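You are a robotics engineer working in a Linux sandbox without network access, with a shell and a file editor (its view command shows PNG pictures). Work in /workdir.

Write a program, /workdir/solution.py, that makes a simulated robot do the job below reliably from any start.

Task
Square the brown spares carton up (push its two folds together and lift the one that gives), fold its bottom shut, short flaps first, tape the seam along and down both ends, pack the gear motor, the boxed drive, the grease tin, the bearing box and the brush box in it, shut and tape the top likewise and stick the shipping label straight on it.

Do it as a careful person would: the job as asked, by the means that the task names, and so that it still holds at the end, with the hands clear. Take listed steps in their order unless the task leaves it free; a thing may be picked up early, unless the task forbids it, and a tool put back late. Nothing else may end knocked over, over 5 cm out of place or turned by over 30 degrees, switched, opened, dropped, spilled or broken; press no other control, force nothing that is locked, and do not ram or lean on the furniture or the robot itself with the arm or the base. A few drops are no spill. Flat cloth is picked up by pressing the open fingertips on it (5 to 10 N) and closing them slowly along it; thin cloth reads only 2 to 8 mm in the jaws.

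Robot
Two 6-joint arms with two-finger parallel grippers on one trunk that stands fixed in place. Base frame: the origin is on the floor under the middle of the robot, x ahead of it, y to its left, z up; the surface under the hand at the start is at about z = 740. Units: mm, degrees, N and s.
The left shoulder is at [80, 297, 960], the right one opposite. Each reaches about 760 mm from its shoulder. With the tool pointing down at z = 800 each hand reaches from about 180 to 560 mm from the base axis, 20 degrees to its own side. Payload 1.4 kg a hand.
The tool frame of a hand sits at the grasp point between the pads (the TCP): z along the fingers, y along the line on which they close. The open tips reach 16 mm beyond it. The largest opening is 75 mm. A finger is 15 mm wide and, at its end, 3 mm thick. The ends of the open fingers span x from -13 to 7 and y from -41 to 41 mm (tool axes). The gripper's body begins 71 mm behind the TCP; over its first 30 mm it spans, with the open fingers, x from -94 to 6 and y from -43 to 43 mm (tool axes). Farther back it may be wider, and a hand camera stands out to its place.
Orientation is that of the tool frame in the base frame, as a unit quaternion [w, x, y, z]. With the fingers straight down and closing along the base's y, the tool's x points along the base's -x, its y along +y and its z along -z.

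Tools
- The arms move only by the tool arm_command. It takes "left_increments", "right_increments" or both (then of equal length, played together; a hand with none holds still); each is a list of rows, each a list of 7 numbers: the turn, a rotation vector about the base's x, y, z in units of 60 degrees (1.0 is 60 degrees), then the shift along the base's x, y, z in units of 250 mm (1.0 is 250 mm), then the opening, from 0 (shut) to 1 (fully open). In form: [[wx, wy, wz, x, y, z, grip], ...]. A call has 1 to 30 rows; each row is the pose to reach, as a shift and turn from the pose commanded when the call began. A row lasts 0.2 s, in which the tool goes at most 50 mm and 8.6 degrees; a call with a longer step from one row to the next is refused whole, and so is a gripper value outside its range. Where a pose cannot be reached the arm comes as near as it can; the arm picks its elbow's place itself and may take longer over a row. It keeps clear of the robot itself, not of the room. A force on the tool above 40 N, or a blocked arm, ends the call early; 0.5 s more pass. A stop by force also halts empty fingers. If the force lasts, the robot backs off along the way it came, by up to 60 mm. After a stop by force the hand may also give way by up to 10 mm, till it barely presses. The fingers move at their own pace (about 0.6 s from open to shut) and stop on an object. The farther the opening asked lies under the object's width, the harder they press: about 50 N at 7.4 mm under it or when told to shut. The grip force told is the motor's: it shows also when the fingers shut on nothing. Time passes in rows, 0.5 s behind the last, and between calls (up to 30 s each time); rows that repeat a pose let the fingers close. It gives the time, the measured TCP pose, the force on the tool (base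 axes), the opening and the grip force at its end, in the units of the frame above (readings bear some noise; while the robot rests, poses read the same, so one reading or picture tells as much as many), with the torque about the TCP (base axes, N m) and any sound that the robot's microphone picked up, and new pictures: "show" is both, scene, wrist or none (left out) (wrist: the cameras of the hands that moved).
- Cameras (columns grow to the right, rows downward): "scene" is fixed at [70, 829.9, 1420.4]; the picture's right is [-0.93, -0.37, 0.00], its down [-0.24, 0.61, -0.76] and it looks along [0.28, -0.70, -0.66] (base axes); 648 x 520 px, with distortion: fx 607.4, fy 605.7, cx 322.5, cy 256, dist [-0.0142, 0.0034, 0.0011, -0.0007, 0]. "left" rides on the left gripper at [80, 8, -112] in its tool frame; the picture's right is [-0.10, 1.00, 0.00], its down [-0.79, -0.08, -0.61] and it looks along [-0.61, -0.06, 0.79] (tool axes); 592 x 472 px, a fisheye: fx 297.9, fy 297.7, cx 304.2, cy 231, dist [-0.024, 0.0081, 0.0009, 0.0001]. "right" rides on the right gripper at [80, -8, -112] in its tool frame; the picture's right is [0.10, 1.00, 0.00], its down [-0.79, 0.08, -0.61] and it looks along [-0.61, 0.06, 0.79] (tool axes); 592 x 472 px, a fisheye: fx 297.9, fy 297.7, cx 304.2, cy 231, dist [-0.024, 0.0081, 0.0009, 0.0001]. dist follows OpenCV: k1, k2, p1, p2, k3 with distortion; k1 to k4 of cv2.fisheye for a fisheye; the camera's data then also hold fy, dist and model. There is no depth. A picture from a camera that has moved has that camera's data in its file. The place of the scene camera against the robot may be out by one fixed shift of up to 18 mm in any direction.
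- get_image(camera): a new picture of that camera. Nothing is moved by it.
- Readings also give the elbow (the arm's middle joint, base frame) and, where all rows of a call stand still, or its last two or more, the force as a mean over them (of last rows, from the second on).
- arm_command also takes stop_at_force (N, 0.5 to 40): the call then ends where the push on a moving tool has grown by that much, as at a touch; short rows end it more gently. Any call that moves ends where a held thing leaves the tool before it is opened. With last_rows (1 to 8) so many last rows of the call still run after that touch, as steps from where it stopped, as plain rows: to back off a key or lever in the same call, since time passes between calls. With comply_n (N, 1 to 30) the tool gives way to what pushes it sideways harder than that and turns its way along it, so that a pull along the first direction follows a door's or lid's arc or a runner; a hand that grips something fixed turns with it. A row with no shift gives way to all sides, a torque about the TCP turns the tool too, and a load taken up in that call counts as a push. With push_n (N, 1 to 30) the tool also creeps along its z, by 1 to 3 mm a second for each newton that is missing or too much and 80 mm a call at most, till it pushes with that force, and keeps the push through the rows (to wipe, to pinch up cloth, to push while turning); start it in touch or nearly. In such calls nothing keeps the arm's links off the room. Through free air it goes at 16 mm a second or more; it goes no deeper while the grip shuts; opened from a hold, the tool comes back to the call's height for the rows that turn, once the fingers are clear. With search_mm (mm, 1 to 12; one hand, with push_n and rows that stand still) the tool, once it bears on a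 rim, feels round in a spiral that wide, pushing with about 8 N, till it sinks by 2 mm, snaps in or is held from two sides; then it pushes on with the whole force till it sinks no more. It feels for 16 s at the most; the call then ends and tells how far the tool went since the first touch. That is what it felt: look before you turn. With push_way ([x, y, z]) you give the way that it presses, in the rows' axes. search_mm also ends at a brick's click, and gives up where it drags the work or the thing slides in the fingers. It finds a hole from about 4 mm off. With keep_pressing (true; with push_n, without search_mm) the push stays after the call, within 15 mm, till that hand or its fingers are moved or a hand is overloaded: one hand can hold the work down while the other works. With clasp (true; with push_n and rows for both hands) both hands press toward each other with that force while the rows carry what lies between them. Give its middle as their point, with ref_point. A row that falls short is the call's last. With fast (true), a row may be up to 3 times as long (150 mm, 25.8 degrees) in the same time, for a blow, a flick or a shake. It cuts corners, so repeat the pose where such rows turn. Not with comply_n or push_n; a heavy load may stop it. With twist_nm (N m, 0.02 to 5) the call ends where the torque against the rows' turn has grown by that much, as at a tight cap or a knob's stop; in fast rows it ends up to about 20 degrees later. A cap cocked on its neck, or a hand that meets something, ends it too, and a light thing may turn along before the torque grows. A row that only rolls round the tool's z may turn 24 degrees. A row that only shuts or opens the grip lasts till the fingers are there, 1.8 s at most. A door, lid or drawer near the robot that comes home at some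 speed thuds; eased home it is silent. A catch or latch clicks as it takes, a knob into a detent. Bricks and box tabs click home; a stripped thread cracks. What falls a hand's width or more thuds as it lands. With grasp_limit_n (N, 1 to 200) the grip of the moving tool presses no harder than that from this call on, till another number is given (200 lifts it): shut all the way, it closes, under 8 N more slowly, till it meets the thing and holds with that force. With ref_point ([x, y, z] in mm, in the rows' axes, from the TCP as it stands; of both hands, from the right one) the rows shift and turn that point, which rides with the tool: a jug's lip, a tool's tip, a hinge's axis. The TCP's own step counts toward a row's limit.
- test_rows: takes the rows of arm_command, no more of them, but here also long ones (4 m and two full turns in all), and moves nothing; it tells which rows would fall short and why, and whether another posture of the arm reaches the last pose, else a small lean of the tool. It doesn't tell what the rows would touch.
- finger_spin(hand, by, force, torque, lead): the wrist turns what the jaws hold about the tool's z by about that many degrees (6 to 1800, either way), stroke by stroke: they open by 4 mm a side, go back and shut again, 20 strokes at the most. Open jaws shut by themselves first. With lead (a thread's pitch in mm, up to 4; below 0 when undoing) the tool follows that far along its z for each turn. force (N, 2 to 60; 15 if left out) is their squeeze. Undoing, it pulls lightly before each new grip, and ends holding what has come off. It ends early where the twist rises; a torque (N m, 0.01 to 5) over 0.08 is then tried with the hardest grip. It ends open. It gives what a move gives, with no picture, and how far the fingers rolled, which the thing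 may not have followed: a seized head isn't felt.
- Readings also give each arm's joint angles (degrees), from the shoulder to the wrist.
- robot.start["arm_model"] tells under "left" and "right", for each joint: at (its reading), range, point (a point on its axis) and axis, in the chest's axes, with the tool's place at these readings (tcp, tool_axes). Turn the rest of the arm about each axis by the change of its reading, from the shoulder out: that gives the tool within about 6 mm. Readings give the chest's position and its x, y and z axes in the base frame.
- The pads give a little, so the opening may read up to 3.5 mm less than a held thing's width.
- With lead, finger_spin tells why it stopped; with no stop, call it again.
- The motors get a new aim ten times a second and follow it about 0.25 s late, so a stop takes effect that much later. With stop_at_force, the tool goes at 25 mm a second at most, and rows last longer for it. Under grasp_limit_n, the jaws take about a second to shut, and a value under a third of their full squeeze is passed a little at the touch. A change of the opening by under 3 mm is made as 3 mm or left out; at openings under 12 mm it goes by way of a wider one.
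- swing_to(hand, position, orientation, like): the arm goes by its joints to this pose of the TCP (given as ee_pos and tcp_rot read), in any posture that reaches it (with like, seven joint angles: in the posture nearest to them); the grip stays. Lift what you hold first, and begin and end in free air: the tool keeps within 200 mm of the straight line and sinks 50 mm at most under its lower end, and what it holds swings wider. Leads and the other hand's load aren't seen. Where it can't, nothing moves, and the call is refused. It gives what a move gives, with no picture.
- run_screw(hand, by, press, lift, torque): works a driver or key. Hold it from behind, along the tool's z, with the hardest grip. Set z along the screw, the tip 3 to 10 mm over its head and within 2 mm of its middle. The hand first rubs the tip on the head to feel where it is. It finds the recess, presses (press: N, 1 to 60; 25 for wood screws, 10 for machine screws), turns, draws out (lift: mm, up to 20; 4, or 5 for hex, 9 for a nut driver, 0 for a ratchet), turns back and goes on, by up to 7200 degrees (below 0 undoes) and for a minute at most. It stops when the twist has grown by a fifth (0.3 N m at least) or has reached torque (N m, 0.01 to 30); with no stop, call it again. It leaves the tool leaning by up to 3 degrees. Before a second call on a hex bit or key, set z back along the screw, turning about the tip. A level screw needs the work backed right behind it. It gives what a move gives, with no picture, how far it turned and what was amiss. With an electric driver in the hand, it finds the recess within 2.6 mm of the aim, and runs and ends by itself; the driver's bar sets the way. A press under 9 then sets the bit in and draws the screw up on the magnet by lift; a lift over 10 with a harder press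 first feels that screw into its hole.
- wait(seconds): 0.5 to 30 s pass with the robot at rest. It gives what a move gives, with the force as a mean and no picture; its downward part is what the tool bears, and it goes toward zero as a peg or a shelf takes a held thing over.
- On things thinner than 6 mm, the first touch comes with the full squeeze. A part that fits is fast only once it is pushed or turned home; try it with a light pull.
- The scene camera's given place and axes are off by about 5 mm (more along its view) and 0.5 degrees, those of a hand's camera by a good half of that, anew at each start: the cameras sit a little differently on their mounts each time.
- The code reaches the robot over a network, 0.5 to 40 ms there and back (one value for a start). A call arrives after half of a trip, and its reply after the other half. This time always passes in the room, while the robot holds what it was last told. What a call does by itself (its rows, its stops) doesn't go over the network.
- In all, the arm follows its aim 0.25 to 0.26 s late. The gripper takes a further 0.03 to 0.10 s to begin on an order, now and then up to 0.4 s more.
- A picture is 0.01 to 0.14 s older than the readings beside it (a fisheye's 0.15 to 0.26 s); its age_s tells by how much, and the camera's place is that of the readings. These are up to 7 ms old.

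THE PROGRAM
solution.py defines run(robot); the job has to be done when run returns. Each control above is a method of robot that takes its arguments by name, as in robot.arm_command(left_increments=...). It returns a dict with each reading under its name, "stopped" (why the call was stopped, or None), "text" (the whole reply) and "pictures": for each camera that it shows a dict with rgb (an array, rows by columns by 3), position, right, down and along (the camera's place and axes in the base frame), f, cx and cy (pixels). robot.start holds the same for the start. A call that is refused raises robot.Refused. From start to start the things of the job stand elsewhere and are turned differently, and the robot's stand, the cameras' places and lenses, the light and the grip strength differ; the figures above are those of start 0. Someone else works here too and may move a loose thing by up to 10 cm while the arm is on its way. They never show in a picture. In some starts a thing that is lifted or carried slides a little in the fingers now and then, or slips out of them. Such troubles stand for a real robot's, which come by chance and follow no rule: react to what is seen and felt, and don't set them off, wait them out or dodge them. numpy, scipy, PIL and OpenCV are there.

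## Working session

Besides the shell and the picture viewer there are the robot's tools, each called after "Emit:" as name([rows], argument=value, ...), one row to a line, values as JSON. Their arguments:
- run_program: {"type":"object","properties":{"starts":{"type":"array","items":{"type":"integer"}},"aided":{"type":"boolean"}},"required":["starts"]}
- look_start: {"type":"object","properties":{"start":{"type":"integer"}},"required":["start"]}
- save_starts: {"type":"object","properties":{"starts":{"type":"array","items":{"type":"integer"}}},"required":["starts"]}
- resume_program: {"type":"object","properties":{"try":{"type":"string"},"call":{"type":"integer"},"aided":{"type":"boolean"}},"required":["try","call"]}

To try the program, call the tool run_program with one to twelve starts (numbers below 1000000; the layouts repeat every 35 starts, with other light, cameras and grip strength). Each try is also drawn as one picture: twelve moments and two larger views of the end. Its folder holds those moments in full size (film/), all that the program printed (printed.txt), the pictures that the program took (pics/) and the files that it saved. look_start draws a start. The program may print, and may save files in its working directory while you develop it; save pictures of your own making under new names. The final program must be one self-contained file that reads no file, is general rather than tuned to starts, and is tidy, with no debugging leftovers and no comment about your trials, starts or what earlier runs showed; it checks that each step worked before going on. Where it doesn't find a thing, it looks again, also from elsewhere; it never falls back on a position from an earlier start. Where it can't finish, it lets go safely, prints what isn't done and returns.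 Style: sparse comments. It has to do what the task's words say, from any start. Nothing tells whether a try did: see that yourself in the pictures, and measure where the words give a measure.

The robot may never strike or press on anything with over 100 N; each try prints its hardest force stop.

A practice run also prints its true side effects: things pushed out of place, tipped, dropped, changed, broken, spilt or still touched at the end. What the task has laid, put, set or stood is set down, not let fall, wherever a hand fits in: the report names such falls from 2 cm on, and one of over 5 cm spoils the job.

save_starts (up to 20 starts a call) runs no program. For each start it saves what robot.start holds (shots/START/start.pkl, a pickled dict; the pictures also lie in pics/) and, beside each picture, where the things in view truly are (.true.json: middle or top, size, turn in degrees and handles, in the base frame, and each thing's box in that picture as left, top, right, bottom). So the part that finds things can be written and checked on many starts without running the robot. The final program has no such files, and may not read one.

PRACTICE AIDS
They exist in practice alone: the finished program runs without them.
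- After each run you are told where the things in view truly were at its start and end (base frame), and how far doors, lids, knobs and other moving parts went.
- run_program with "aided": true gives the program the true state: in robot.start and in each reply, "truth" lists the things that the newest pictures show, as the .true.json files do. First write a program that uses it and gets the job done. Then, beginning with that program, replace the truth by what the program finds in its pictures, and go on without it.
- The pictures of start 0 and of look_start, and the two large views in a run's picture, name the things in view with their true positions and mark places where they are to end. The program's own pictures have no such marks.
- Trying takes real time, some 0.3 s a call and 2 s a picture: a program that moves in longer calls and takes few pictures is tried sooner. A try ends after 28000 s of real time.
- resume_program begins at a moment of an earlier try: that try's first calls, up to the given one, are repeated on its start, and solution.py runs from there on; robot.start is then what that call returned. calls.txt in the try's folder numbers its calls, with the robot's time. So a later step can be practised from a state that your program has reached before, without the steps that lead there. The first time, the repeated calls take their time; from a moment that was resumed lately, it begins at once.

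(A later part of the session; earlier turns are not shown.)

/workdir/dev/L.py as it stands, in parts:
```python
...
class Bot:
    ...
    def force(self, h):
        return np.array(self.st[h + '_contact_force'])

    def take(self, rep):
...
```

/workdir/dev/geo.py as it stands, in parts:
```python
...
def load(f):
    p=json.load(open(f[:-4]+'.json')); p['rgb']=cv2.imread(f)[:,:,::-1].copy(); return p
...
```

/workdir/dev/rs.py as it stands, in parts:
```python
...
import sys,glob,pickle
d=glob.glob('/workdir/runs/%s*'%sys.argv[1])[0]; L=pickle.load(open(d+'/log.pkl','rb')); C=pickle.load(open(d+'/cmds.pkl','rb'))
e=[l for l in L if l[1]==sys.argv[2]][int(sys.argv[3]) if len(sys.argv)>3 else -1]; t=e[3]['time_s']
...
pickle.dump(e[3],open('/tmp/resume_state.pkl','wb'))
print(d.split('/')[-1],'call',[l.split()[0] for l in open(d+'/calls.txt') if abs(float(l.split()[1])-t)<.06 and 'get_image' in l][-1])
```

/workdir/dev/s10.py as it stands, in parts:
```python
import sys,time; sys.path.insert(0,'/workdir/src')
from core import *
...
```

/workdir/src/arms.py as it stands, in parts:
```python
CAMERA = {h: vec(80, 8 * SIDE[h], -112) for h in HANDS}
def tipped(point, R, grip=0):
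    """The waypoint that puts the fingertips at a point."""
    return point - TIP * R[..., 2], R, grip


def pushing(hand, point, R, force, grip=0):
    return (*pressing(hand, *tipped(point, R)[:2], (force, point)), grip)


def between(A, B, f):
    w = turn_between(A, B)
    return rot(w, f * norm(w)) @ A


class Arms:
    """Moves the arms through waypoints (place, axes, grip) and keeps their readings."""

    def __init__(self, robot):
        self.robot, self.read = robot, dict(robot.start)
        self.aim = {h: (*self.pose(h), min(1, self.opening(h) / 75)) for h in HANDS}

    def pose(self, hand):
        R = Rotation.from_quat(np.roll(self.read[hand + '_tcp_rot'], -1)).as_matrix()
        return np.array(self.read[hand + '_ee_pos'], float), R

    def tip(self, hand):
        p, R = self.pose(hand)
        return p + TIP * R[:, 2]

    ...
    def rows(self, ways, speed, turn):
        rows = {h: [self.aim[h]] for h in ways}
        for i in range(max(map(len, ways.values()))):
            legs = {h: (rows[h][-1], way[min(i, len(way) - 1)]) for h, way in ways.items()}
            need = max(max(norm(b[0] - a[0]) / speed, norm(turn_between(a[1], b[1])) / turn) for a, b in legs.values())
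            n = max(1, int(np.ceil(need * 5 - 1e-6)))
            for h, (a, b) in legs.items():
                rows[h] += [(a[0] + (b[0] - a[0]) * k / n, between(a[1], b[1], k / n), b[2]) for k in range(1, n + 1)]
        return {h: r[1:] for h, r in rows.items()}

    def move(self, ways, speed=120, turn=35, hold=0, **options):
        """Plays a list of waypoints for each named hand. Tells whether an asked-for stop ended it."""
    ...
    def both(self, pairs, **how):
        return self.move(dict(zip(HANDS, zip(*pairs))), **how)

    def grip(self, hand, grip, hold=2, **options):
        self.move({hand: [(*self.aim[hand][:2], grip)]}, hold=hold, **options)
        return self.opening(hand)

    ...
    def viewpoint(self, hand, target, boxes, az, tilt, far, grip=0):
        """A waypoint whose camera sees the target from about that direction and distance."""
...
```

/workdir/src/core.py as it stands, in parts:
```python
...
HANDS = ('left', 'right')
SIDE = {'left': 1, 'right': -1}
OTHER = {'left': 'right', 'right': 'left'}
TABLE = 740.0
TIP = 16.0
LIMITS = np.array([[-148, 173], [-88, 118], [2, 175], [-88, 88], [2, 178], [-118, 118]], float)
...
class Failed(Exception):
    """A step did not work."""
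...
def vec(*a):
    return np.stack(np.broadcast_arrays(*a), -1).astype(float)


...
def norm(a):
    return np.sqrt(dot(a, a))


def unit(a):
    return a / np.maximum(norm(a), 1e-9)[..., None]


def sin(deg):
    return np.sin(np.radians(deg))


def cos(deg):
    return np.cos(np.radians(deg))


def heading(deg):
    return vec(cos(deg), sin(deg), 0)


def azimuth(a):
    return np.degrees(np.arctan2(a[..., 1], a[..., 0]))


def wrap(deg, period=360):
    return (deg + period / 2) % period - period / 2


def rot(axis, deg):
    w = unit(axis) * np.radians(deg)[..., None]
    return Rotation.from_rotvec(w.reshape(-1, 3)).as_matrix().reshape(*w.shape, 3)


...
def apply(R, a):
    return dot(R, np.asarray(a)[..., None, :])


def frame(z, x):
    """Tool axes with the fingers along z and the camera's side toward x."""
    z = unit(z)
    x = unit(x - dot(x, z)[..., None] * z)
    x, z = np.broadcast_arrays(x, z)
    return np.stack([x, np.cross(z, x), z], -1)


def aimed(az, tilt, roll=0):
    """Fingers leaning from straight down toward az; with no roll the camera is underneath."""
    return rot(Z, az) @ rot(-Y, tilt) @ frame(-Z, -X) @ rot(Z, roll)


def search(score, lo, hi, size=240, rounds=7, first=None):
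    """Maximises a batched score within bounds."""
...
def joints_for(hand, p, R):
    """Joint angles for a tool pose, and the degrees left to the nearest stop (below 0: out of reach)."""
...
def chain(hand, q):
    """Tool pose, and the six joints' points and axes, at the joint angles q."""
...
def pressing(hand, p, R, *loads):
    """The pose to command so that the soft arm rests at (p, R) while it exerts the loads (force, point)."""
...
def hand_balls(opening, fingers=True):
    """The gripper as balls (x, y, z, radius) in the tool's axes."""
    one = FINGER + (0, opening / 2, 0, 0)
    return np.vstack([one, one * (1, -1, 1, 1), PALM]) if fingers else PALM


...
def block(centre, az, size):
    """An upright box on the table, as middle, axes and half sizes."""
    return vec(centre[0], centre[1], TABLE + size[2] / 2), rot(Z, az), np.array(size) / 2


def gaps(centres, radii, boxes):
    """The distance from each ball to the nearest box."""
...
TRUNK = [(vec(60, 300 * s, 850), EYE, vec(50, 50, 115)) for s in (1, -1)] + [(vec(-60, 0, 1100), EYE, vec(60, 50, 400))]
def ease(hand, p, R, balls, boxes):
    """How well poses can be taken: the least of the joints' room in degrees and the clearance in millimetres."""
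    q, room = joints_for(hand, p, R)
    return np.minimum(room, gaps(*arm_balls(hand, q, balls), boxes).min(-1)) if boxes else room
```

View /tmp/m.png

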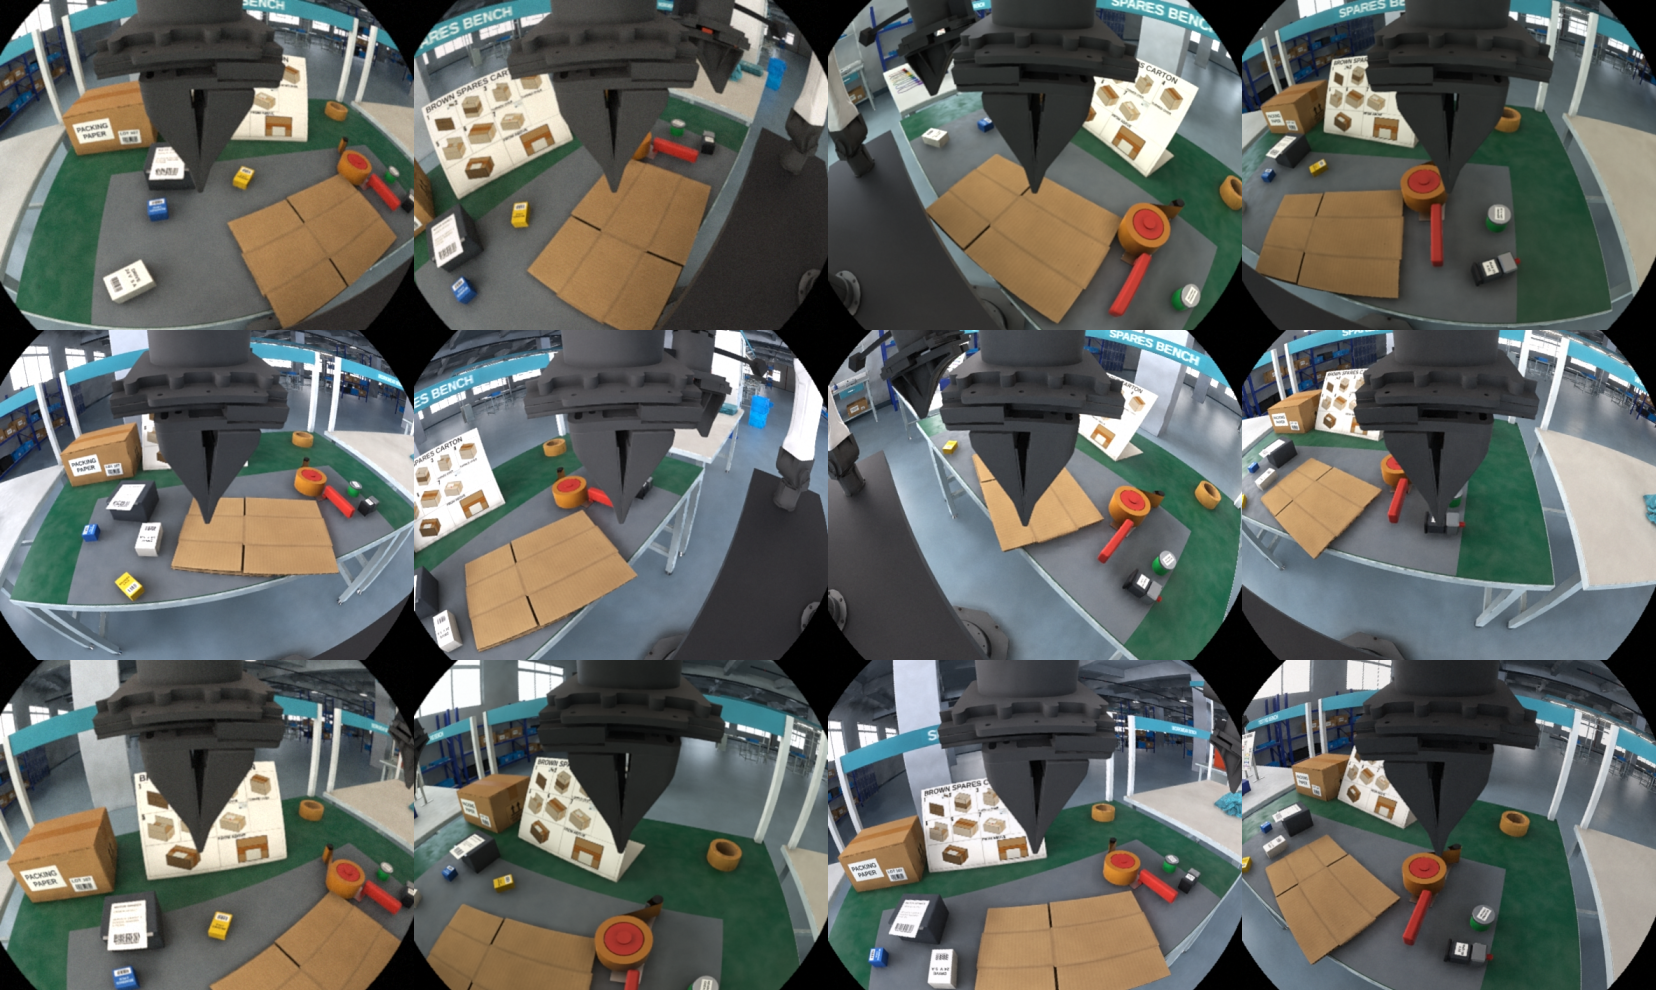

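```bash
cd /workdir/src; cat > world.py <<'E'


# The things of the job. Sizes are given along their own direction, across it, and upward.

GOODS = ('gear motor', 'boxed drive', 'grease tin', 'bearing box', 'brush box')
SIZES = {'gear motor': (92, 40, 40), 'boxed drive': (85, 50, 32), 'grease tin': (50, 50, 40), 'bearing box': (42, 42, 28),
         'brush box': (56, 36, 22), 'label feeder': (118, 120, 75), 'flat carton': (261, 392, 13), 'tube': (261, 237, 167)}
GUN_PARTS = (((-92, -17, 29), (61, 14, 15)), ((26, 9, 29), (56, 54, 29)), ((117, -33, 29), (37, 30, 29)))
LABEL = vec(114, 76, 0)
HALF = vec(118.5, 83.5, 0)
FLAP = 80.0
STANDING, UPRIGHT = 921.5, 841.0


class Thing:
    def __init__(self, name, centre, az):
        self.name, self.centre, self.az = name, vec(centre[0], centre[1], TABLE), az

    def at(self, u, v=0, z=0):
        return self.centre + apply(rot(Z, self.az), vec(u, v, z))

    def boxes(self):
        if self.name == 'tape gun':
            return [(self.at(*c), rot(Z, self.az), vec(*half)) for c, half in GUN_PARTS]
        label = [(self.at(-26, 0, 75), rot(Z, self.az), LABEL / 2 + Z)] if self.name == 'label feeder' else []
        return [block(self.centre, self.az, SIZES[self.name])] + label


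class Carton(Thing):
    """The carton on end. Its direction is that of the seam; even flaps are the short ones, and 90 degrees is shut."""

    def __init__(self, centre, az, hinge, flaps=(0, 0, 0, 0)):
        super().__init__('carton', centre, az)
        self.hinge, self.flaps = hinge, np.array(flaps, float)

    def out(self, k):
        return heading(self.az + 90 * k)

    def facing(self, way):
        return max(range(4), key=lambda k: self.out(k) @ way)

    def crease(self, k):
        return self.centre + (HALF[k % 2] - 1.8) * self.out(k) + (self.hinge - TABLE - 3.8 * (1 - k % 2)) * Z

    def boxes(self):
        boxes = []
        for k in range(4):
            R, top, width = rot(Z, self.az + 90 * k), self.crease(k), HALF[1 - k % 2]
            F = R @ rot(-Y, self.flaps[k])
            boxes += [(top - (top[2] - TABLE) / 2 * Z, R, vec(1.8, width, (top[2] - TABLE) / 2)),
                      (top + FLAP / 2 * F[:, 2], F, vec(1.8, width - 5, FLAP / 2))]
        return boxes
E
cat > job.py <<'E'


class Job:
    def __init__(self, robot):
        self.arms = Arms(robot)
        self.things, self.edge = {}, None

    @property
    def carton(self):
        return self.things['carton']

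    def boxes(self, *skip):
        rear = block(self.edge.at(720), self.edge.az, (400, 2000, 240))
        return [rear] + [box for name, thing in self.things.items() if name not in skip for box in thing.boxes()]

    def travel(self, skip=(), loads=None, **goals):
        self.arms.travel(goals, self.boxes(*skip), loads)

    def best(self, hand, poses, lo, hi, opening=0, skip=(), cost=None, enough=15, extra=(), load=None):
        """The choice within bounds for which a run of poses is easiest to take."""
        boxes = TRUNK + self.boxes(*skip) + list(extra)
        balls = hand_balls(opening) if load is None else np.vstack([hand_balls(opening), load])

        def score(x):
            return np.minimum(ease(hand, *poses(x), balls, boxes).min(-1), enough) - (cost(x) if cost else 0)

        x = search(score, lo, hi, size=120)[0]
        return x, ease(hand, *poses(x[None]), balls, boxes).min()

    def survey(self):
        shots = []
        for az, r, z, tilt in ((0, 110, 1135, 10), (-12, 200, 1155, 20)):
            goals = {}
            for h in HANDS:
                R = aimed(az * SIDE[h], tilt)
                goals[h] = vec(60, 300 * SIDE[h], z) + r * heading(az * SIDE[h]) - R @ CAMERA[h], R, 0
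            self.arms.travel(goals, [])
            shots += [self.arms.picture(h) for h in HANDS]
        self.edge, self.things = self.find_all(shots)

    def work_place(self):
        """The spot nearest the middle of both arms' reach where the carton can be turned."""
        boxes = self.boxes('carton')

        def score(x):
            p = vec(x[:, 0], x[:, 1], TABLE + 10)
            inside = (p - self.edge.centre) @ heading(self.edge.az)
            return np.minimum(gaps(p, 165, boxes), 0) + 3 * np.minimum(inside - 105, 0) - .3 * norm(x - (385, 0))

        return vec(*search(score, (300, -150), (600, 200))[0], TABLE)

    # Squaring

    def square(self):
        arms, flat = self.arms, self.carton
        ahead, left = heading(flat.az), heading(flat.az + 90)
        turn = rot(Z, flat.az)

        def stop_poses(x):
            R = turn @ aimed(x[:, :1], x[:, 1:2], x[:, 2:3])
            return tipped(flat.at(x[:, 3:], vec(202, 170), 4), R)[:2]

        def lift_poses(x):
            R = turn @ rot(X, 14) @ aimed(0, x[:, :1])
            return tipped(flat.at(x[:, 1:], vec(-205, -195), 4), R)[:2]

        x, _ = self.best('left', stop_poses, (-90, 10, -125, -38), (-10, 45, -55, 10), skip=['carton'],
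                         cost=lambda x: np.abs(x - (-50, 30, -90, -22)) @ (.1, .2, .1, .1))
        y, _ = self.best('right', lift_poses, (5, -40), (45, 0), skip=['carton'], cost=lambda y: np.abs(y - (20, x[3])) @ (.15, .2))
        stop, lifter = stop_poses(x[None])[1][0, 0], lift_poses(y[None])[1][0, 0]
        A, C = flat.at(x[3], 195), flat.at(y[1], -195)
        self.travel(left=tipped(A + 7 * left + 70 * Z, stop), right=tipped(C - 10 * left + 70 * Z, lifter))
        self.look_at_folds()
        arms.both([(tipped(A + 7 * left + 14 * Z, stop), tipped(C - 10 * left + 14 * Z, lifter))], speed=80)
        arms.both([(pushing('left', A + 7 * left - 2 * Z, stop, -6 * Z), pushing('right', C - 10 * left + Z, lifter, -3 * Z))], speed=30)
        A, floor = arms.tip('left'), arms.tip('right')[2]

        def at(angle, push, press=7, shift=0, down=0, R=lifter):
            fold = C + 160 * ((cos(2) - cos(angle)) * left + (sin(angle) - sin(2)) * Z)
            way = unit(A - fold)
            return (pushing('left', A + shift * left + (0 if press else 10) * Z, stop, -push * way * (1, 1, 0) - press * Z),
                    pushing('right', fold + shift * left, R, push * way - down * Z))

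        for height in (6, 4, 2, 5, 3):
            C[2] = floor + height
            arms.move({'right': [tipped(C - 9 * left, lifter), tipped(C, lifter), pushing('right', C + 3 * left, lifter, 4 * left)]}, speed=40)
            C = arms.tip('right')
            arms.both([at(*s) for s in ((2, 4), (3, 8), (4.5, 12), (4.5, 17), (4.5, 23), (9, 22), (14, 20), (22, 14), (35, 8))], speed=50)
            self.note('opened', C[2] - floor, norm(A - C), norm(A - C) - norm(arms.tip('left') - arms.tip('right')))
            if norm(A - C) - norm(arms.tip('left') - arms.tip('right')) > 12:
                break
            arms.both([at(14, 8), at(2, 4), at(2, 0)], speed=60)
        else:
            raise Failed('the carton does not open')
        shift = float(np.clip((self.work_place() - flat.at(0, 77)) @ left, -120, -50))
        over = turn @ rot(X, -22) @ aimed(0, max(25, y[0]))
        arms.both([at(45, 5), at(60, 4), at(75, 3), at(90, 3), at(90, 3, 0), at(90, 3, 0, shift, 0, between(lifter, over, .8)),
                   at(100, 2, 0, shift, 3, over)], speed=60)
        self.things['carton'] = Thing('tube', flat.at(0, 77 + shift), flat.az)
        p, R, _ = arms.aim['left']
        arms.move({'left': [(p + 40 * left + 15 * Z, R, 0), (p + 60 * left + 200 * Z - 40 * ahead, R, 0),
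                            (p + 150 * left + 220 * Z - 60 * ahead, R, 0)]}, speed=180)
        arms.move({'right': [at(a, 1, 0, shift, 3, over)[1] for a in range(110, 151, 10)]}, speed=60, hold=5)
        arms.move({'right': [at(a, 0, 0, shift, 0, over)[1] for a in range(150, 79, -10)]}, speed=80)
        arms.shift('right', -50 * left + 50 * Z)
        self.see_tube()

    def stand_up(self):
        """Tips the lying tube over its far end by its upper long flap, so that its bottom comes up."""
        arms, tube, place = self.arms, self.carton, self.work_place()
        pivots = tube.at(131), place - HALF[1] * X
        stages = np.array([(0, 0, 0, 32), (15, 0, 0, 17), (31, 0, 0, 0), (31, 0, 25, 0), (50, .5, 25, 0), (70, 1, 25, 0),
                           (70, 1, 0, 0), (80, 1, 0, 0), (90, 1, 0, 0)], float)

        def poses(x, s):
            tilt, share, lift, bend = stages.T
            A = rot(Z, tube.az * (1 - share)) @ rot(Y, tilt)
            F = A @ rot(Y, bend)
            p = pivots[0] + share[:, None] * (pivots[1] - pivots[0]) + lift[:, None] * Z + apply(A, vec(-262, x[:, 1:], 165))
            return p + 18 * F[..., 0], F @ rot(Z, -s * x[:, :1]) @ frame(X, s * Y)

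        options = {h: self.best(h, lambda x: poses(x, SIDE[h]), (0, -25), (55, 25), 60, ['carton'],
                                lambda x: np.abs(x - (30, 0)) @ (.1, .2)) for h in HANDS}
        hand = max(HANDS, key=lambda h: options[h][1])
        self.note('stand', options)
        p, R = (a[0] for a in poses(options[hand][0][None], SIDE[hand]))
        self.rest(OTHER[hand])
        before = p[0] - 50 * R[0][:, 2]
        self.travel(**{hand: (before, R[0], .8)})
        arms.move({hand: [(p[0], R[0], .8), (p[0], R[0], .5), (p[1], R[1], .35), (p[2], R[2], .2)]}, speed=70)
        if not 1.2 < arms.grip(hand, 0, hold=3) < 6:
            raise Failed('the flap is not between the fingers')
        arms.move({hand: [(p[k], R[k], 0) for k in (3, 4, 5)]}, speed=80)
        arms.move({hand: [(p[k], R[k], 0) for k in (6, 7, 8)]}, speed=50)
        self.things['carton'] = Carton(place, 90, STANDING)
        arms.grip(hand, .5)
        arms.shift(hand, 35 * Z - 30 * R[8][:, 2])
        self.see_carton()

    def rest(self, *hands):
        goals = {}
        for h in hands:
            goals[h] = vec(290, 290 * SIDE[h], 1040), aimed(-15 * SIDE[h], 25), 0
        self.travel(**goals)

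    def look(self, target, far=330, tilt=38):
        """Pictures of a point from both sides."""
        for h in HANDS:
            az = azimuth(target - vec(60, 330 * SIDE[h], 0))
            self.travel(**{h: self.arms.viewpoint(h, target, self.boxes(), az, tilt, far)})
        return [self.arms.picture(h) for h in HANDS]

    # Folding

    def fork(self, hand, inward, up, lean, force=(0, 0)):
        """Open jaws at a hand's flap: the upper fingertip folds it, the lower one stays outside the wall and centres the carton."""
        c, s = self.carton, SIDE[hand]
        k = c.facing(s * Y)
        way = -c.out(k)
        R = aimed(azimuth(way), lean, 90 * s)
        upper = c.crease(k) + inward * way + up * Z + 30 * (1 - k % 2) * R[:, 0]
        p = upper - TIP * R[:, 2] - 39 * (cos(lean) * way + sin(lean) * Z)
        return (*pressing(hand, p, R, (force[0] * way - force[1] * Z, upper)), 1)

    def fold_pair(self, stages):
        for stage in stages:
            self.arms.both([tuple(self.fork(h, *stage) for h in HANDS)], speed=50)
            self.watch(stage)

    def fold_short(self):
        self.travel(**{h: self.fork(h, -35, 50, 45) for h in HANDS})
        self.fold_pair([(-3, 48, 45), (20, 48, 45, (5, 2)), (48, 44, 45, (3.5, 4)), (54, 20, 42, (2, 5.5)), (54, 0, 35, (0, 6)),
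                        (46, -30, 24, (-3, 6)), (36, -48, 18, (-5, 4.5))])
        self.arms.ask('wait', seconds=6)
        self.fold_pair([(44, -25, 24), (50, 10, 35), (40, 70, 40), (-20, 110, 40)])
        self.carton.flaps[::2] = 88
        self.see_carton()

    def steps(self):
        return [('look round', self.survey), ('square the carton', self.square), ('stand the carton up', self.stand_up),
                ('fold the short bottom flaps', self.fold_short)]
E
cat > dev.py <<'E'


import pickle, base64, json
np.set_printoptions(precision=1, suppress=True, linewidth=200)
PARTS = {'left wall': ((-116.7,0,0), None), 'right wall': ((116.7,0,0), None), 'back wall': ((0,0,81.7), None), 'carton': ((0,0,-81.7), None)}
for e_, s_ in (('bottom', -1), ('top', 1)):
    PARTS.update({'left %s flap' % e_: ((-116.7,46.7*s_,0), (0,0,-s_)), 'right %s flap' % e_: ((116.7,46.7*s_,0), (0,0,s_)),
                  'front %s flap' % e_: ((0,50.5*s_,-81.7), (s_,0,0)), 'back %s flap' % e_: ((0,50.5*s_,81.7), (-s_,0,0))})
def merged(shots):
    return {t['name'].replace('brown spares ', '').replace('carton ', '').replace('red ', ''): t for s in shots for t in s['truth'] or []}
def cpose(t):
    M, W = [], []
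    for k, v in t.items():
        if k in PARTS:
            p, a = PARTS[k]
            if a is None: M.append(p); W.append(v['centre'])
            else:
                for s in (-50, 50): M.append(vec(*p) + s * vec(*a)); W.append(vec(*v['pivot']) + s * vec(*v['axis']))
    M, W = np.array(M, float), np.array(W, float)
    if len(M) < 3: return None
    R = Rotation.align_vectors(W - W.mean(0), M - M.mean(0))[0].as_matrix()
    return W.mean(0) - R @ M.mean(0), R
def true_thing(name, t):
    az = t['yaw'] + (0 if name == 'tape gun' else 90)
    return Thing(name, t['centre'], wrap(az, 180) if name != 'tape gun' else az)
def true_carton(t, old):
    c, A = cpose(t); end = 'top' if A[2, 1] > 0 else 'bottom'
    az = old.az + wrap(azimuth(A[:, 0]) - old.az, 180)
    new = Carton(c, az, old.hinge, old.flaps)
    for name, way in (('left', -A[:, 0]), ('right', A[:, 0]), ('front', -A[:, 2]), ('back', A[:, 2])):
        if '%s %s flap' % (name, end) in t: new.flaps[new.facing(way)] = t['%s %s flap' % (name, end)]['now']
    return new
def describe(t):
    r = cpose(t)
    if r is None: return 'unseen'
    c, A = r; w = [v['now'] for k, v in t.items() if k.endswith('t wall')][:1]
    fl = ' '.join('%s=%d' % (''.join(x[0] for x in k.split()[:2]), v['now']) for k, v in sorted(t.items()) if 'flap' in k and abs(v['now']) > 2)
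    return 'c%s az%.0f lean%.0f w%s %s' % (np.round(c), wrap(azimuth(A[:, 0]) - 45, 180) + 45, np.degrees(np.arccos(min(1, np.abs(A[2]).max()))), w, fl)


class DevArms(Arms):
    def picture(self, hand):
        s = Arms.picture(self, hand); s['truth'] = self.read.get('truth'); s['time'] = self.read['time_s']; s['tag'] = LOG['tag']
        LOG['shots'].append(dict(s, rgb=cv2.imencode('.png', s['rgb'])[1], belief=pickle.dumps(plain(LOG['job']))))
        return s
    def ask(self, control, **args):
        r = Arms.ask(self, control, **args)
        for ln in r.get('text', '').split('\n'):
            if (ln.split(':')[0] not in r or ' hand ' in ln.split(':')[0] or 'sound' in ln or ln.startswith('stopped')) and 'joints allow' not in ln and ln.strip() and ln != 'taken':
                print('   >> %.0f' % r['time_s'], ln[:60], ln[60:][-70:])
        return r


def plain(job):
    def pack(v):
        if isinstance(v, Thing): return ('#', type(v).__name__, dict(vars(v)))
        return {k: pack(x) for k, x in v.items()} if isinstance(v, dict) else v
    return pack({k: v for k, v in vars(job).items() if k != 'arms'})
def unpack(v):
    if isinstance(v, tuple) and len(v) == 3 and isinstance(v[0], str) and v[0] == '#':
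        o = object.__new__(globals()[v[1]]); o.__dict__.update(v[2]); return o
    return {k: unpack(x) for k, x in v.items()} if isinstance(v, dict) else v
LOG = dict(shots=[], marks=[], tag='')


class Dev(Job):
    def __init__(self, robot):
        Job.__init__(self, robot); self.arms = DevArms(robot); LOG['job'] = self
    def note(self, *a):
        print(' ', *[np.round(x, 1) if isinstance(x, float) else x for x in a])
    def watch(self, tag='', cam='scene'):
        if not WATCH: return
        t = merged([dict(truth=self.arms.ask('get_image', camera=cam).get('truth'))])
        print('  ~', tag, describe(t), *[('%s%s' % (h[0], np.round(self.arms.pose(h)[0] - self.arms.aim[h][0]))) for h in HANDS])
        return t
    def find_all(self, shots):
        t = merged(shots); c = t['carton']; az = c['yaw'] + 90
        things = {k: true_thing(k, t[k]) for k in GOODS + ('tape gun', 'label feeder') if k in t}
        things['carton'] = Thing('flat carton', vec(*c['centre']) - 80 * heading(az + 90), az)
        if len(things) < 8: print('MISSING', [k for k in GOODS + ('tape gun', 'label feeder') if k not in t])
        return Thing('edge', things['carton'].centre - 165 * X, 0), things
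    def look_at_folds(self):
        LOG['tag'] = 'folds'; [self.arms.picture(h) for h in HANDS]
    def see_tube(self):
        LOG['tag'] = 'tube'; t = merged(self.look(self.carton.at(-30, 0, 110))); c, A = cpose(t); print('  tube', describe(t), 'guess', self.carton.centre[:2], round(self.carton.az))
        self.things['carton'] = Thing('tube', c, azimuth(A[:, 1]))
    def see_carton(self):
        LOG['tag'] = 'carton'; c = self.carton; t = merged(self.look(c.at(0, 0, c.hinge - TABLE))); print('  carton', describe(t), 'guess', c.centre[:2], round(c.az))
        self.things['carton'] = true_carton(t, c)


def run(robot):
    job = Dev(robot); first = 0
    if RESUME:
        first, state, job.arms.aim = pickle.loads(base64.b64decode(RESUME)); job.__dict__.update(unpack(state))
    try:
        for k, (name, step) in enumerate(job.steps()):
            if first <= k < LAST:
                LOG['tag'] = name; print('[%d] %s t=%.0f' % (k, name, job.arms.read['time_s'])); step()
                LOG['marks'].append((k + 1, job.arms.read['time_s'], pickle.dumps((k + 1, plain(job), job.arms.aim))))
    except Failed as e:
        import traceback; print('FAILED', e, [f.name + ':%d' % f.lineno for f in traceback.extract_tb(e.__traceback__)][1:4])
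    finally:
        pickle.dump({k: v for k, v in LOG.items() if k != 'job'}, open('log.pkl', 'wb'))
E
cat > mk.py <<'E'
#!/usr/bin/env python3
# mk.py [-r RUN STEP] [-l LAST] [-w] [extra.py]: builds the practice solution.py
import sys,glob,pickle,base64,os,py_compile
os.chdir('/workdir/src'); a=sys.argv[1:]; res=''; last=99
if '-r' in a:
    i=a.index('-r'); d=sorted(glob.glob('/workdir/runs/%s*'%a[i+1]))[0]; m=[m for m in pickle.load(open(d+'/log.pkl','rb'))['marks'] if m[0]==int(a[i+2])][0]
    res=base64.b64encode(m[2]).decode(); print(d.split('/')[-1],'call',[l.split()[0] for l in open(d+'/calls.txt') if l.split()[0].isdigit() and abs(float(l.split()[1])-m[1])<.06][-1])
if '-l' in a: last=int(a[a.index('-l')+1])
fs=[f for f in ('core.py','arms.py','world.py','eyes.py','job.py','dev.py') if os.path.exists(f)]+[f for f in a if f.endswith('.py')]
open('/workdir/solution.py','w').write(''.join(open(f).read() for f in fs)+'\nRESUME=%r\nLAST=%d\nWATCH=%r\n'%(res,last,'-w' in a))
py_compile.compile('/workdir/solution.py',doraise=True)
E
chmod +x mk.py; ./mk.py -w
cat > /workdir/dev/dry.py <<'E'
# dry run with an ideal robot; the carton is where the program believes it. dry.py START...
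import sys,pickle,json,glob,time,os,numpy as np,importlib.util
from scipy.spatial.transform import Rotation as Rot
sp=importlib.util.spec_from_file_location('sol','/workdir/solution.py'); m=importlib.util.module_from_spec(sp); sp.loader.exec_module(m)
def truth(n):
    o={}
    for f in glob.glob('/workdir/shots/%d/pics/*.true.json'%n):
        for t in json.load(open(f))['things']: o[t['name']]=t
    f='/workdir/data/survey%d.pkl'%n
    if os.path.exists(f):
        for s in pickle.load(open(f,'rb')):
            for t in s['truth']: o[t['name']]=t
    return list(o.values())
class R:
    Refused=RuntimeError
    def __init__(s,n):
        s.start=pickle.load(open('/workdir/shots/%d/start.pkl'%n,'rb')); s.s=dict(s.start); s.s.update(text='',stopped=None,truth=truth(n)); s.low={}
        s.s['pictures']={k:dict(rgb=np.zeros((4,4,3),'u1')) for k in ('scene','left','right')}
    def arm_command(s,**k):
        for h in('left','right'):
            r=k.get(h+'_increments')
            if r:
                A=np.vstack([np.zeros(7),r]); assert len(r)<=30
                assert np.linalg.norm(np.diff(A[:,3:6],axis=0),axis=1).max()*250<=50
                q=s.s[h+'_tcp_rot']; Q=Rot.from_rotvec(np.radians(60)*A[:,:3])*Rot.from_quat([*q[1:],q[0]]); P=np.array(s.s[h+'_ee_pos'])+250*A[:,3:6]
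                assert np.degrees((Q[1:]*Q[:-1].inv()).magnitude()).max()<=8.6
                J,room=m.joints_for(h,P,Q.as_matrix()); i=room.argmin(); key=(m.LOG['tag'],h)
                if room[i]<2 and room[i]<s.low.get(key,(99,))[0]: s.low[key]=(round(room[i]),P[i].round(),J[i].round())
                Q=Q[-1].as_quat(); s.s[h+'_tcp_rot']=[Q[3],*Q[:3]]; s.s[h+'_ee_pos']=list(P[-1]); s.s[h+'_opening']=max(75*r[-1][6],getattr(s,'held',2.7)); n=len(A)
        s.s['time_s']+=n*.2+.3
        return dict(s.s)
    def get_image(s,camera): return dict(s.s)
    def wait(s,seconds): s.s['time_s']+=seconds; return dict(s.s)
D=m.Dev
D.see_tube=lambda j:j.look(j.carton.at(-30,0,110)); D.see_carton=lambda j:j.look(j.carton.at(0,0,j.carton.hinge-740)); m.WATCH=False; m.RESUME=''
if os.path.exists('/workdir/dev/drypatch.py'): exec(open('/workdir/dev/drypatch.py').read())
os.chdir('/tmp')
for n in map(int,sys.argv[1:]):
    print('== start',n); t=time.time(); r=R(n); m.LOG.update(shots=[],marks=[]); m.run(r)
    for k,v in r.low.items(): print('  !! REACH',k,*v)
    print('  sim %.0f s, cpu %.0f s'%(r.s['time_s'],time.time()-t))
E
mkdir -p /workdir/data; for n in 0 2; do cp /workdir/runs/053_start$n/shots.pkl /workdir/data/survey$n.pkl; done; cd /workdir/dev; python3 dry.py 5 0 2
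```

```text
== start 5
[0] look round t=0
[1] square the carton t=2
  opened 13.5 384.3 57.6
[2] stand the carton up t=36
  stand {'left': (array([40.3,  0. ]), np.float64(15.038097040147054)), 'right': (array([40.2,  0.1]), np.float64(14.999751536263112))}
[3] fold the short bottom flaps t=59
  !! REACH ('fold the short bottom flaps', 'right') -62 [ 415. -183.  951.] [ -0.  11. 110.  59.  45. 180.]
  !! REACH ('fold the short bottom flaps', 'left') -62 [415. 183. 951.] [ -0.  11. 110.  59.  45. 180.]
  sim 94 s, cpu 3 s
== start 0
[0] look round t=0
[1] square the carton t=2
  opened 10.0 388.0 53.5
[2] stand the carton up t=35
  stand {'left': (array([40.2,  0. ]), np.float64(14.99580106119988)), 'right': (array([32.6,  0. ]), np.float64(7.612078654009963))}
[3] fold the short bottom flaps t=58
  !! REACH ('fold the short bottom flaps', 'right') -62 [ 415. -182.  951.] [ -0.  11. 110.  59.  45. 180.]
  !! REACH ('fold the short bottom flaps', 'left') -62 [415. 183. 951.] [ -0.  11. 110.  59.  45. 180.]
  sim 93 s, cpu 3 s
== start 2
[0] look round t=0
MISSING ['label feeder']
[1] square the carton t=3
  opened 22.7 365.5 76.8
[2] stand the carton up t=43
  stand {'left': (array([53.8,  0. ]), np.float64(13.26350192638882)), 'right': (array([55.,  0.]), np.float64(9.639083773508217))}
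[3] fold the short bottom flaps t=72
  !! REACH ('folds', 'right') -159 [483. 165. 841.] [ 52.  81.  14.  98. 121.  70.]
  !! REACH ('folds', 'left') -3 [478. 385. 962.] [-19.  49.  40.  91.  65. -25.]
  !! REACH ('stand the carton up', 'left') -10 [363. 179. 911.] [  -4.   -0.  148.    9.   20. -128.]
  !! REACH ('fold the short bottom flaps', 'left') -62 [467. 181. 949.] [   0.   22.   97.   61.   45. -180.]
  !! REACH ('fold the short bottom flaps', 'right') -57 [ 467. -161.  951.] [   3.   21.   97.   58.   45. -175.]
  sim 108 s, cpu 3 s
```

```bash
cd /workdir/src; python3 - <<'E'
import re
s=open('job.py').read()
s=s.replace("aimed(azimuth(way), lean, 90 * s)","aimed(azimuth(way), lean, -90 * s)")
s=s.replace("""        shift = float(np.clip((self.work_place() - flat.at(0, 77)) @ left, -120, -50))
        over = turn @ rot(X, -22) @ aimed(0, max(25, y[0]))
""","""        shift = float(np.clip((self.work_place() - flat.at(0, 77)) @ left, -170, -50))

        def over_poses(x):
            R = turn @ rot(X, x[:, 1:]) @ aimed(0, x[:, :1])
            return tipped(flat.at(y[1], shift + vec(-20, 100), vec(165, 100)), R)[:2]

        x, _ = self.best('right', over_poses, (20, -22), (55, -8), skip=['carton'], cost=lambda x: np.abs(x - (25, -22)) @ (.1, .4))
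        self.note('over', x, _, shift)
        over = over_poses(x[None])[1][0, 0]
""")
s=s.replace("""        stages = np.array([(0, 0, 0, 32), (15, 0, 0, 17), (31, 0, 0, 0), (31, 0, 25, 0), (50, .5, 25, 0), (70, 1, 25, 0),
                           (70, 1, 0, 0), (80, 1, 0, 0), (90, 1, 0, 0)], float)
""","""        stages = np.array([(0, 0, 0, 32), (15, 0, 0, 17), (31, 0, 0, 0), (31, 0, 25, 0), (50, .5, 25, 0), (70, 1, 25, 0),
                           (70, 1, 0, 0), (80, 1, 0, 0), (90, 1, 0, 0), (0, 0, 0, 32)], float)
        depth = vec(*[18] * 9, -32)[:, None]
""")
s=s.replace("return p + 18 * F[..., 0], F @","return p + depth * F[..., 0], F @")
s=s.replace("""        before = p[0] - 50 * R[0][:, 2]
        self.travel(**{hand: (before, R[0], .8)})
""","""        self.travel(**{hand: (p[9], R[9], .8)})
""")
open('job.py','w').write(s)
s=open('arms.py').read()
s=s.replace("""class Arms:""","""def reachable(hand, p, R, grip):
    q, room = joints_for(hand, p, R)
    return (p, R, grip) if room > 0 else (*chain(hand, np.clip(q, np.maximum(LIMITS[:, 0], (-180, -90, 24, -90, 0, -180)), LIMITS[:, 1]))[:2], grip)


class Arms:""")
s=s.replace("legs = {h: (rows[h][-1], way[min(i, len(way) - 1)]) for h, way in ways.items()}","legs = {h: (rows[h][-1], reachable(h, *way[min(i, len(way) - 1)])) for h, way in ways.items()}")
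open('arms.py','w').write(s)
E
./mk.py -w;  cd /workdir/dev; python3 dry.py 2 5
```

```text
== start 2
[0] look round t=0
MISSING ['label feeder']
[1] square the carton t=3
  opened 22.7 365.5 76.8
  over [55. -8.] 12.6 -170.0
[2] stand the carton up t=43
  stand {'left': (array([55.,  0.]), np.float64(11.634407442204804)), 'right': (array([55.,  0.]), np.float64(9.639083773508217))}
[3] fold the short bottom flaps t=69
  !! REACH ('folds', 'right') 0 [432.  94. 858.] [ 46.  69.  24.  76. 102.  65.]
  sim 96 s, cpu 2 s
== start 5
[0] look round t=0
[1] square the carton t=2
  opened 13.5 384.3 57.6
  over [ 25. -22.] 18.3 -77.0
[2] stand the carton up t=35
  stand {'left': (array([40.3,  0. ]), np.float64(15.038097040147054)), 'right': (array([40.2,  0.1]), np.float64(14.999751536263112))}
[3] fold the short bottom flaps t=59
  sim 86 s, cpu 2 s
```

Emit:
run_program(starts=[5], aided=true)

```text
start 5: the program ran to its end; ended at 49 s after 26 calls; force stops 0; side effects: none; picture: runs/054_start5/film.png
truly, at the start (base frame, mm): brown spares carton middle [385.0, 80.0, 742.0], turned -90.0 degrees; gear motor middle [311.0, -405.0, 760.0], turned -94.0 degrees; brown spares carton inside top [340.0, 80.0, 823.0], turned -90.0 degrees; boxed drive middle [587.0, 87.0, 756.0], turned -173.0 degrees; grease tin middle [374.0, -472.0, 760.0], turned 178.0 degrees; bearing box middle [252.0, 440.0, 754.0], turned -60.0 degrees; brush box middle [502.0, 400.0, 751.0], turned -91.0 degrees; shipping label middle [505.0, 295.0, 815.0], turned -90.0 degrees; label feeder middle [531.0, 295.0, 777.0], turned -90.0 degrees; brown spares carton left wall middle [385.0, 115.0, 748.0], turned to 2.0 degrees (shut 90.0, open 0.0); red tape gun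 middle [409.0, -296.0, 769.0], turned 10.0 degrees; brown spares carton left bottom flap middle [298.0, 115.0, 748.0], turned to 0.0 degrees (shut 90.0, open 0.0); brown spares carton left top flap middle [472.0, 115.0, 748.0], turned to 0.0 degrees (shut 90.0, open 0.0); brown spares carton front bottom flap middle [294.0, 80.0, 742.0], turned to 0.0 degrees (shut 90.0, open 0.0); brown spares carton front top flap middle [476.0, 80.0, 742.0], turned to 0.0 degrees (shut 90.0, open 0.0); brown spares carton right bottom flap middle [298.0, -115.0, 745.0], turned to -0.0 degrees (shut 90.0, open 0.0)
truly, at the end (base frame, mm): brown spares carton middle [415.0, 127.0, 742.0], turned -97.0 degrees; gear motor middle [311.0, -405.0, 760.0], turned -94.0 degrees; brown spares carton inside top [370.0, 133.0, 823.0], turned -97.0 degrees; boxed drive middle [587.0, 87.0, 756.0], turned -173.0 degrees; grease tin middle [374.0, -472.0, 760.0], turned 178.0 degrees; bearing box middle [252.0, 440.0, 754.0], turned -60.0 degrees; brush box middle [502.0, 400.0, 751.0], turned -91.0 degrees; shipping label middle [505.0, 295.0, 815.0], turned -90.0 degrees; brown spares carton back wall middle [397.0, -19.0, 809.0], turned to 156.7 degrees (shut 90.0, open 0.0); brown spares carton back top flap middle [488.0, -29.0, 809.0], turned to 0.1 degrees (shut 90.0, open 0.0); brown spares carton back bottom flap middle [306.0, -8.0, 809.0], turned to 0.0 degrees (shut 90.0, open 0.0); brown spares carton left wall middle [420.0, 169.0, 777.0], turned to 23.3 degrees (shut 90.0, open 0.0); brown spares carton right bottom flap middle [305.0, -50.0, 774.0], turned to 1.2 degrees (shut 90.0, open 0.0); brown spares carton left top flap middle [506.0, 159.0, 777.0], turned to -0.0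 degrees (shut 90.0, open 0.0); brown spares carton left bottom flap middle [333.0, 179.0, 776.0], turned to 0.9 degrees (shut 90.0, open 0.0); brown spares carton front top flap middle [505.0, 117.0, 742.0], turned to 0.4 degrees (shut 90.0, open 0.0)
truly, parts that move: brown spares carton left wall turns from 90 (shut) to 0 (open) degrees: 2 at the start, 2 to 102.6 on the way, 23.3 at the end; brown spares carton left bottom flap turns from 90 (shut) to 0 (open) degrees: 0 at the start, 0 to 1 on the way, 0.9 at the end; brown spares carton left top flap turns from 90 (shut) to 0 (open) degrees: 0 at the start, 0 to 0 on the way, -0 at the end; brown spares carton front bottom flap turns from 90 (shut) to 0 (open) degrees: 0 at the start, 0 to 0.3 on the way, 0.3 at the end; brown spares carton front top flap turns from 90 (shut) to 0 (open) degrees: 0 at the start, 0 to 0.4 on the way, 0.4 at the end; brown spares carton right bottom flap turns from 90 (shut) to 0 (open) degrees: -0 at the start, -0 to 2.9 on the way, 1.2 at the end; brown spares carton back bottom flap turns from 90 (shut) to 0 (open) degrees: 0 at the start, 0 to 0 on the way, 0 at the end; brown spares carton right wall turns from 90 (shut) to 0 (open) degrees: 2 at the start, 2 to 102.6 on the way, 23.3 at the end
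[0] look round t=0
[1] square the carton t=3
  opened 7.5 392.7 24.0
  over [ 25. -22.] 18.3 -77.0
  tube c[403.  48. 767.] az76 lean26 w[23.3]  guess [385.  -0.] 0
[2] stand the carton up t=36
  stand {'left': (array([31.8,  0. ]), np.float64(6.708056358099526)), 'right': (array([40.3, -0. ]), np.float64(15.038039396193977))}
FAILED the flap is not between the fingers ['stand_up:569']
```

```bash
cd /workdir/src; python3 - <<'E'
s=open('job.py').read()
a=s.index("        shift = float(np.clip("); b=s.index("    def stand_up")
s=s[:a]+'''        shift = float(np.clip((self.work_place() - flat.at(0, 77)) @ left, -170, -50))
        arms.both([at(45, 5), at(60, 4), at(75, 3), at(88, 3), at(88, 3, 0), at(88, 3, 0, shift)], speed=70)
        self.things['carton'] = Thing('tube', flat.at(0, 77 + shift), flat.az)
        self.break_creases(y[1])
        self.see_tube()

    def break_creases(self, offset):
        """Bends the tube well past square with open jaws astride its top crease, so that it stays square by itself."""
        arms, tube = self.arms, self.carton
        ahead, left = heading(tube.az), heading(tube.az + 90)

        def astride(lean, angle):
            S = rot(Z, tube.az) @ rot(X, 90 - angle / 2)
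            corner = tube.at(offset, -HALF[0] - 165 * cos(angle), 2 + 165 * sin(angle))
            return corner - (27 * cos(angle / 2) / sin(angle / 2))[..., None] * S[..., 2], S @ aimed(0, lean)

        lean = self.best('right', lambda x: tipped(*astride(x, vec(90, 115, 140)))[:2], [10], [55], 55, ['carton'],
                         lambda x: .1 * np.abs(x[:, 0] - 20))[0][0]

        def at(angle, push, press, by=0):
            point, R = astride(lean, np.float64(angle))
            return pushing('right', point + by, R, push * left - press * Z, .73)

        arms.move({'right': [at(88, 3, 0, -38 * left - 2 * Z), at(88, 3, 0, -34 * left + 16 * Z), at(90, 3, 0, 16 * Z), at(90, 3, 0), at(91, 3, 9)]}, speed=50)
        self.watch('astride')
        p, R, _ = arms.aim['left']
        arms.move({'left': [(p + 30 * left + 25 * Z, R, 0), (p + 60 * left + 200 * Z - 40 * ahead, R, 0),
                            (p + 150 * left + 220 * Z - 60 * ahead, R, 0)]}, speed=180)
        self.watch('left off')
        arms.move({'right': [at(100, 2.5, 9), at(112, 1.5, 8), at(124, 1, 7), at(136, 1, 9)]}, speed=60, hold=10)
        self.watch('over')
        arms.move({'right': [at(124, 0, 3), at(112, 0, 2), at(100, 0, 1), at(88, 0, 0), at(88, 0, 0, 60 * Z - 40 * left)]}, speed=80)

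'''+s[b:]
s=s.replace("""        ahead, left = heading(flat.az), heading(flat.az + 90)
        turn = rot(Z, flat.az)
""","""        left, turn = heading(flat.az + 90), rot(Z, flat.az)
""")
s=s.replace("def at(angle, push, press=7, shift=0, down=0, R=lifter):","def at(angle, push, press=7, shift=0):").replace("pushing('right', fold + shift * left, R, push * way - down * Z))","pushing('right', fold + shift * left, lifter, push * way))")
open('job.py','w').write(s)
E
./mk.py -w;  cd /workdir/dev; python3 dry.py 2
```

```text
== start 2
[0] look round t=0
MISSING ['label feeder']
[1] square the carton t=3
  opened 22.7 365.5 76.8
[2] stand the carton up t=44
  stand {'left': (array([55.,  0.]), np.float64(11.634407442204804)), 'right': (array([55.,  0.]), np.float64(9.639083773508217))}
[3] fold the short bottom flaps t=70
  !! REACH ('folds', 'right') 0 [433.  92. 860.] [ 46.  69.  24.  76. 102.  65.]
  sim 97 s, cpu 2 s
```

Emit:
run_program(starts=[5], aided=true)

```text
start 5: the program ran to its end; ended at 52 s after 29 calls; force stops 0; side effects: none; picture: runs/055_start5/film.png
truly, at the start (base frame, mm): brown spares carton middle [385.0, 80.0, 742.0], turned -90.0 degrees; gear motor middle [311.0, -405.0, 760.0], turned -94.0 degrees; brown spares carton inside top [340.0, 80.0, 823.0], turned -90.0 degrees; boxed drive middle [587.0, 87.0, 756.0], turned -173.0 degrees; grease tin middle [374.0, -472.0, 760.0], turned 178.0 degrees; bearing box middle [252.0, 440.0, 754.0], turned -60.0 degrees; brush box middle [502.0, 400.0, 751.0], turned -91.0 degrees; shipping label middle [505.0, 295.0, 815.0], turned -90.0 degrees; label feeder middle [531.0, 295.0, 777.0], turned -90.0 degrees; brown spares carton left wall middle [385.0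, 115.0, 748.0], turned to 2.0 degrees (shut 90.0, open 0.0); red tape gun middle [409.0, -296.0, 769.0], turned 10.0 degrees; brown spares carton left bottom flap middle [298.0, 115.0, 748.0], turned to 0.0 degrees (shut 90.0, open 0.0); brown spares carton left top flap middle [472.0, 115.0, 748.0], turned to 0.0 degrees (shut 90.0, open 0.0); brown spares carton front bottom flap middle [294.0, 80.0, 742.0], turned to 0.0 degrees (shut 90.0, open 0.0); brown spares carton front top flap middle [476.0, 80.0, 742.0], turned to 0.0 degrees (shut 90.0, open 0.0); brown spares carton right bottom flap middle [298.0, -115.0, 745.0], turned to -0.0 degrees (shut 90.0, open 0.0)
truly, at the end (base frame, mm): brown spares carton middle [353.0, 53.0, 742.0], turned -69.0 degrees; gear motor middle [311.0, -405.0, 760.0], turned -94.0 degrees; brown spares carton inside top [311.0, 38.0, 823.0], turned -69.0 degrees; boxed drive middle [587.0, 87.0, 756.0], turned -173.0 degrees; grease tin middle [374.0, -472.0, 760.0], turned 178.0 degrees; bearing box middle [252.0, 440.0, 754.0], turned -60.0 degrees; brush box middle [502.0, 400.0, 751.0], turned -91.0 degrees; shipping label middle [505.0, 295.0, 815.0], turned -90.0 degrees; brown spares carton back wall middle [387.0, -36.0, 874.0], turned to 126.9 degrees (shut 90.0, open 0.0); brown spares carton back top flap middle [472.0, -4.0, 873.0], turned to 0.1 degrees (shut 90.0, open 0.0); brown spares carton back bottom flap middle [301.0, -68.0, 874.0], turned to -0.4 degrees (shut 90.0, open 0.0); brown spares carton left wall middle [329.0, 118.0, 809.0], turned to 53.1 degrees (shut 90.0, open 0.0); brown spares carton right wall middle [411.0, -101.0, 807.0], turned to 53.1 degrees (shut 90.0, open 0.0); brown spares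 carton left top flap middle [411.0, 148.0, 809.0], turned to 0.0 degrees (shut 90.0, open 0.0); brown spares carton left bottom flap middle [247.0, 86.0, 809.0], turned to 0.7 degrees (shut 90.0, open 0.0); brown spares carton right top flap middle [493.0, -70.0, 806.0], turned to -0.0 degrees (shut 90.0, open 0.0)
truly, parts that move: brown spares carton left wall turns from 90 (shut) to 0 (open) degrees: 2 at the start, 2 to 96.7 on the way, 53.1 at the end; brown spares carton left bottom flap turns from 90 (shut) to 0 (open) degrees: 0 at the start, 0 to 0.7 on the way, 0.7 at the end; brown spares carton left top flap turns from 90 (shut) to 0 (open) degrees: 0 at the start, 0 to 0 on the way, 0 at the end; brown spares carton front bottom flap turns from 90 (shut) to 0 (open) degrees: 0 at the start, 0 to 0.8 on the way, 0.8 at the end; brown spares carton front top flap turns from 90 (shut) to 0 (open) degrees: 0 at the start, 0 to 0.3 on the way, 0.3 at the end; brown spares carton right bottom flap turns from 90 (shut) to 0 (open) degrees: -0 at the start, -4.7 to -0 on the way, -0.9 at the end; brown spares carton back bottom flap turns from 90 (shut) to 0 (open) degrees: 0 at the start, -0.7 to 0.5 on the way, -0.4 at the end; brown spares carton right wall turns from 90 (shut) to 0 (open) degrees: 2 at the start, 2 to 135 on the way, 53.1 at the end
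[0] look round t=0
[1] square the carton t=3
  opened 7.2 392.8 16.2
  ~ astride c[389.  20. 824.] az93 lean2 w[96.7]  l[-6.  9. -6.] r[14.  6. 19.]
  ~ left off c[389.  20. 822.] az93 lean3 w[96.7]  l[-1. -0. -3.] r[14.  6. 19.]
  ~ over c[392.  68. 796.] az91 lean18 w[135.0]  l[-1. -0. -3.] r[13. 15. 25.]
  tube c[369.  21. 889.] az70 lean28 w[46.0] rb=-4 guess [385.  -0.] 0
[2] stand the carton up t=38
  stand {'left': (array([30.4, -0.1]), np.float64(4.721824871575308)), 'right': (array([40.3, -0. ]), np.float64(15.038039396193977))}
FAILED the flap is not between the fingers ['stand_up:581']
```

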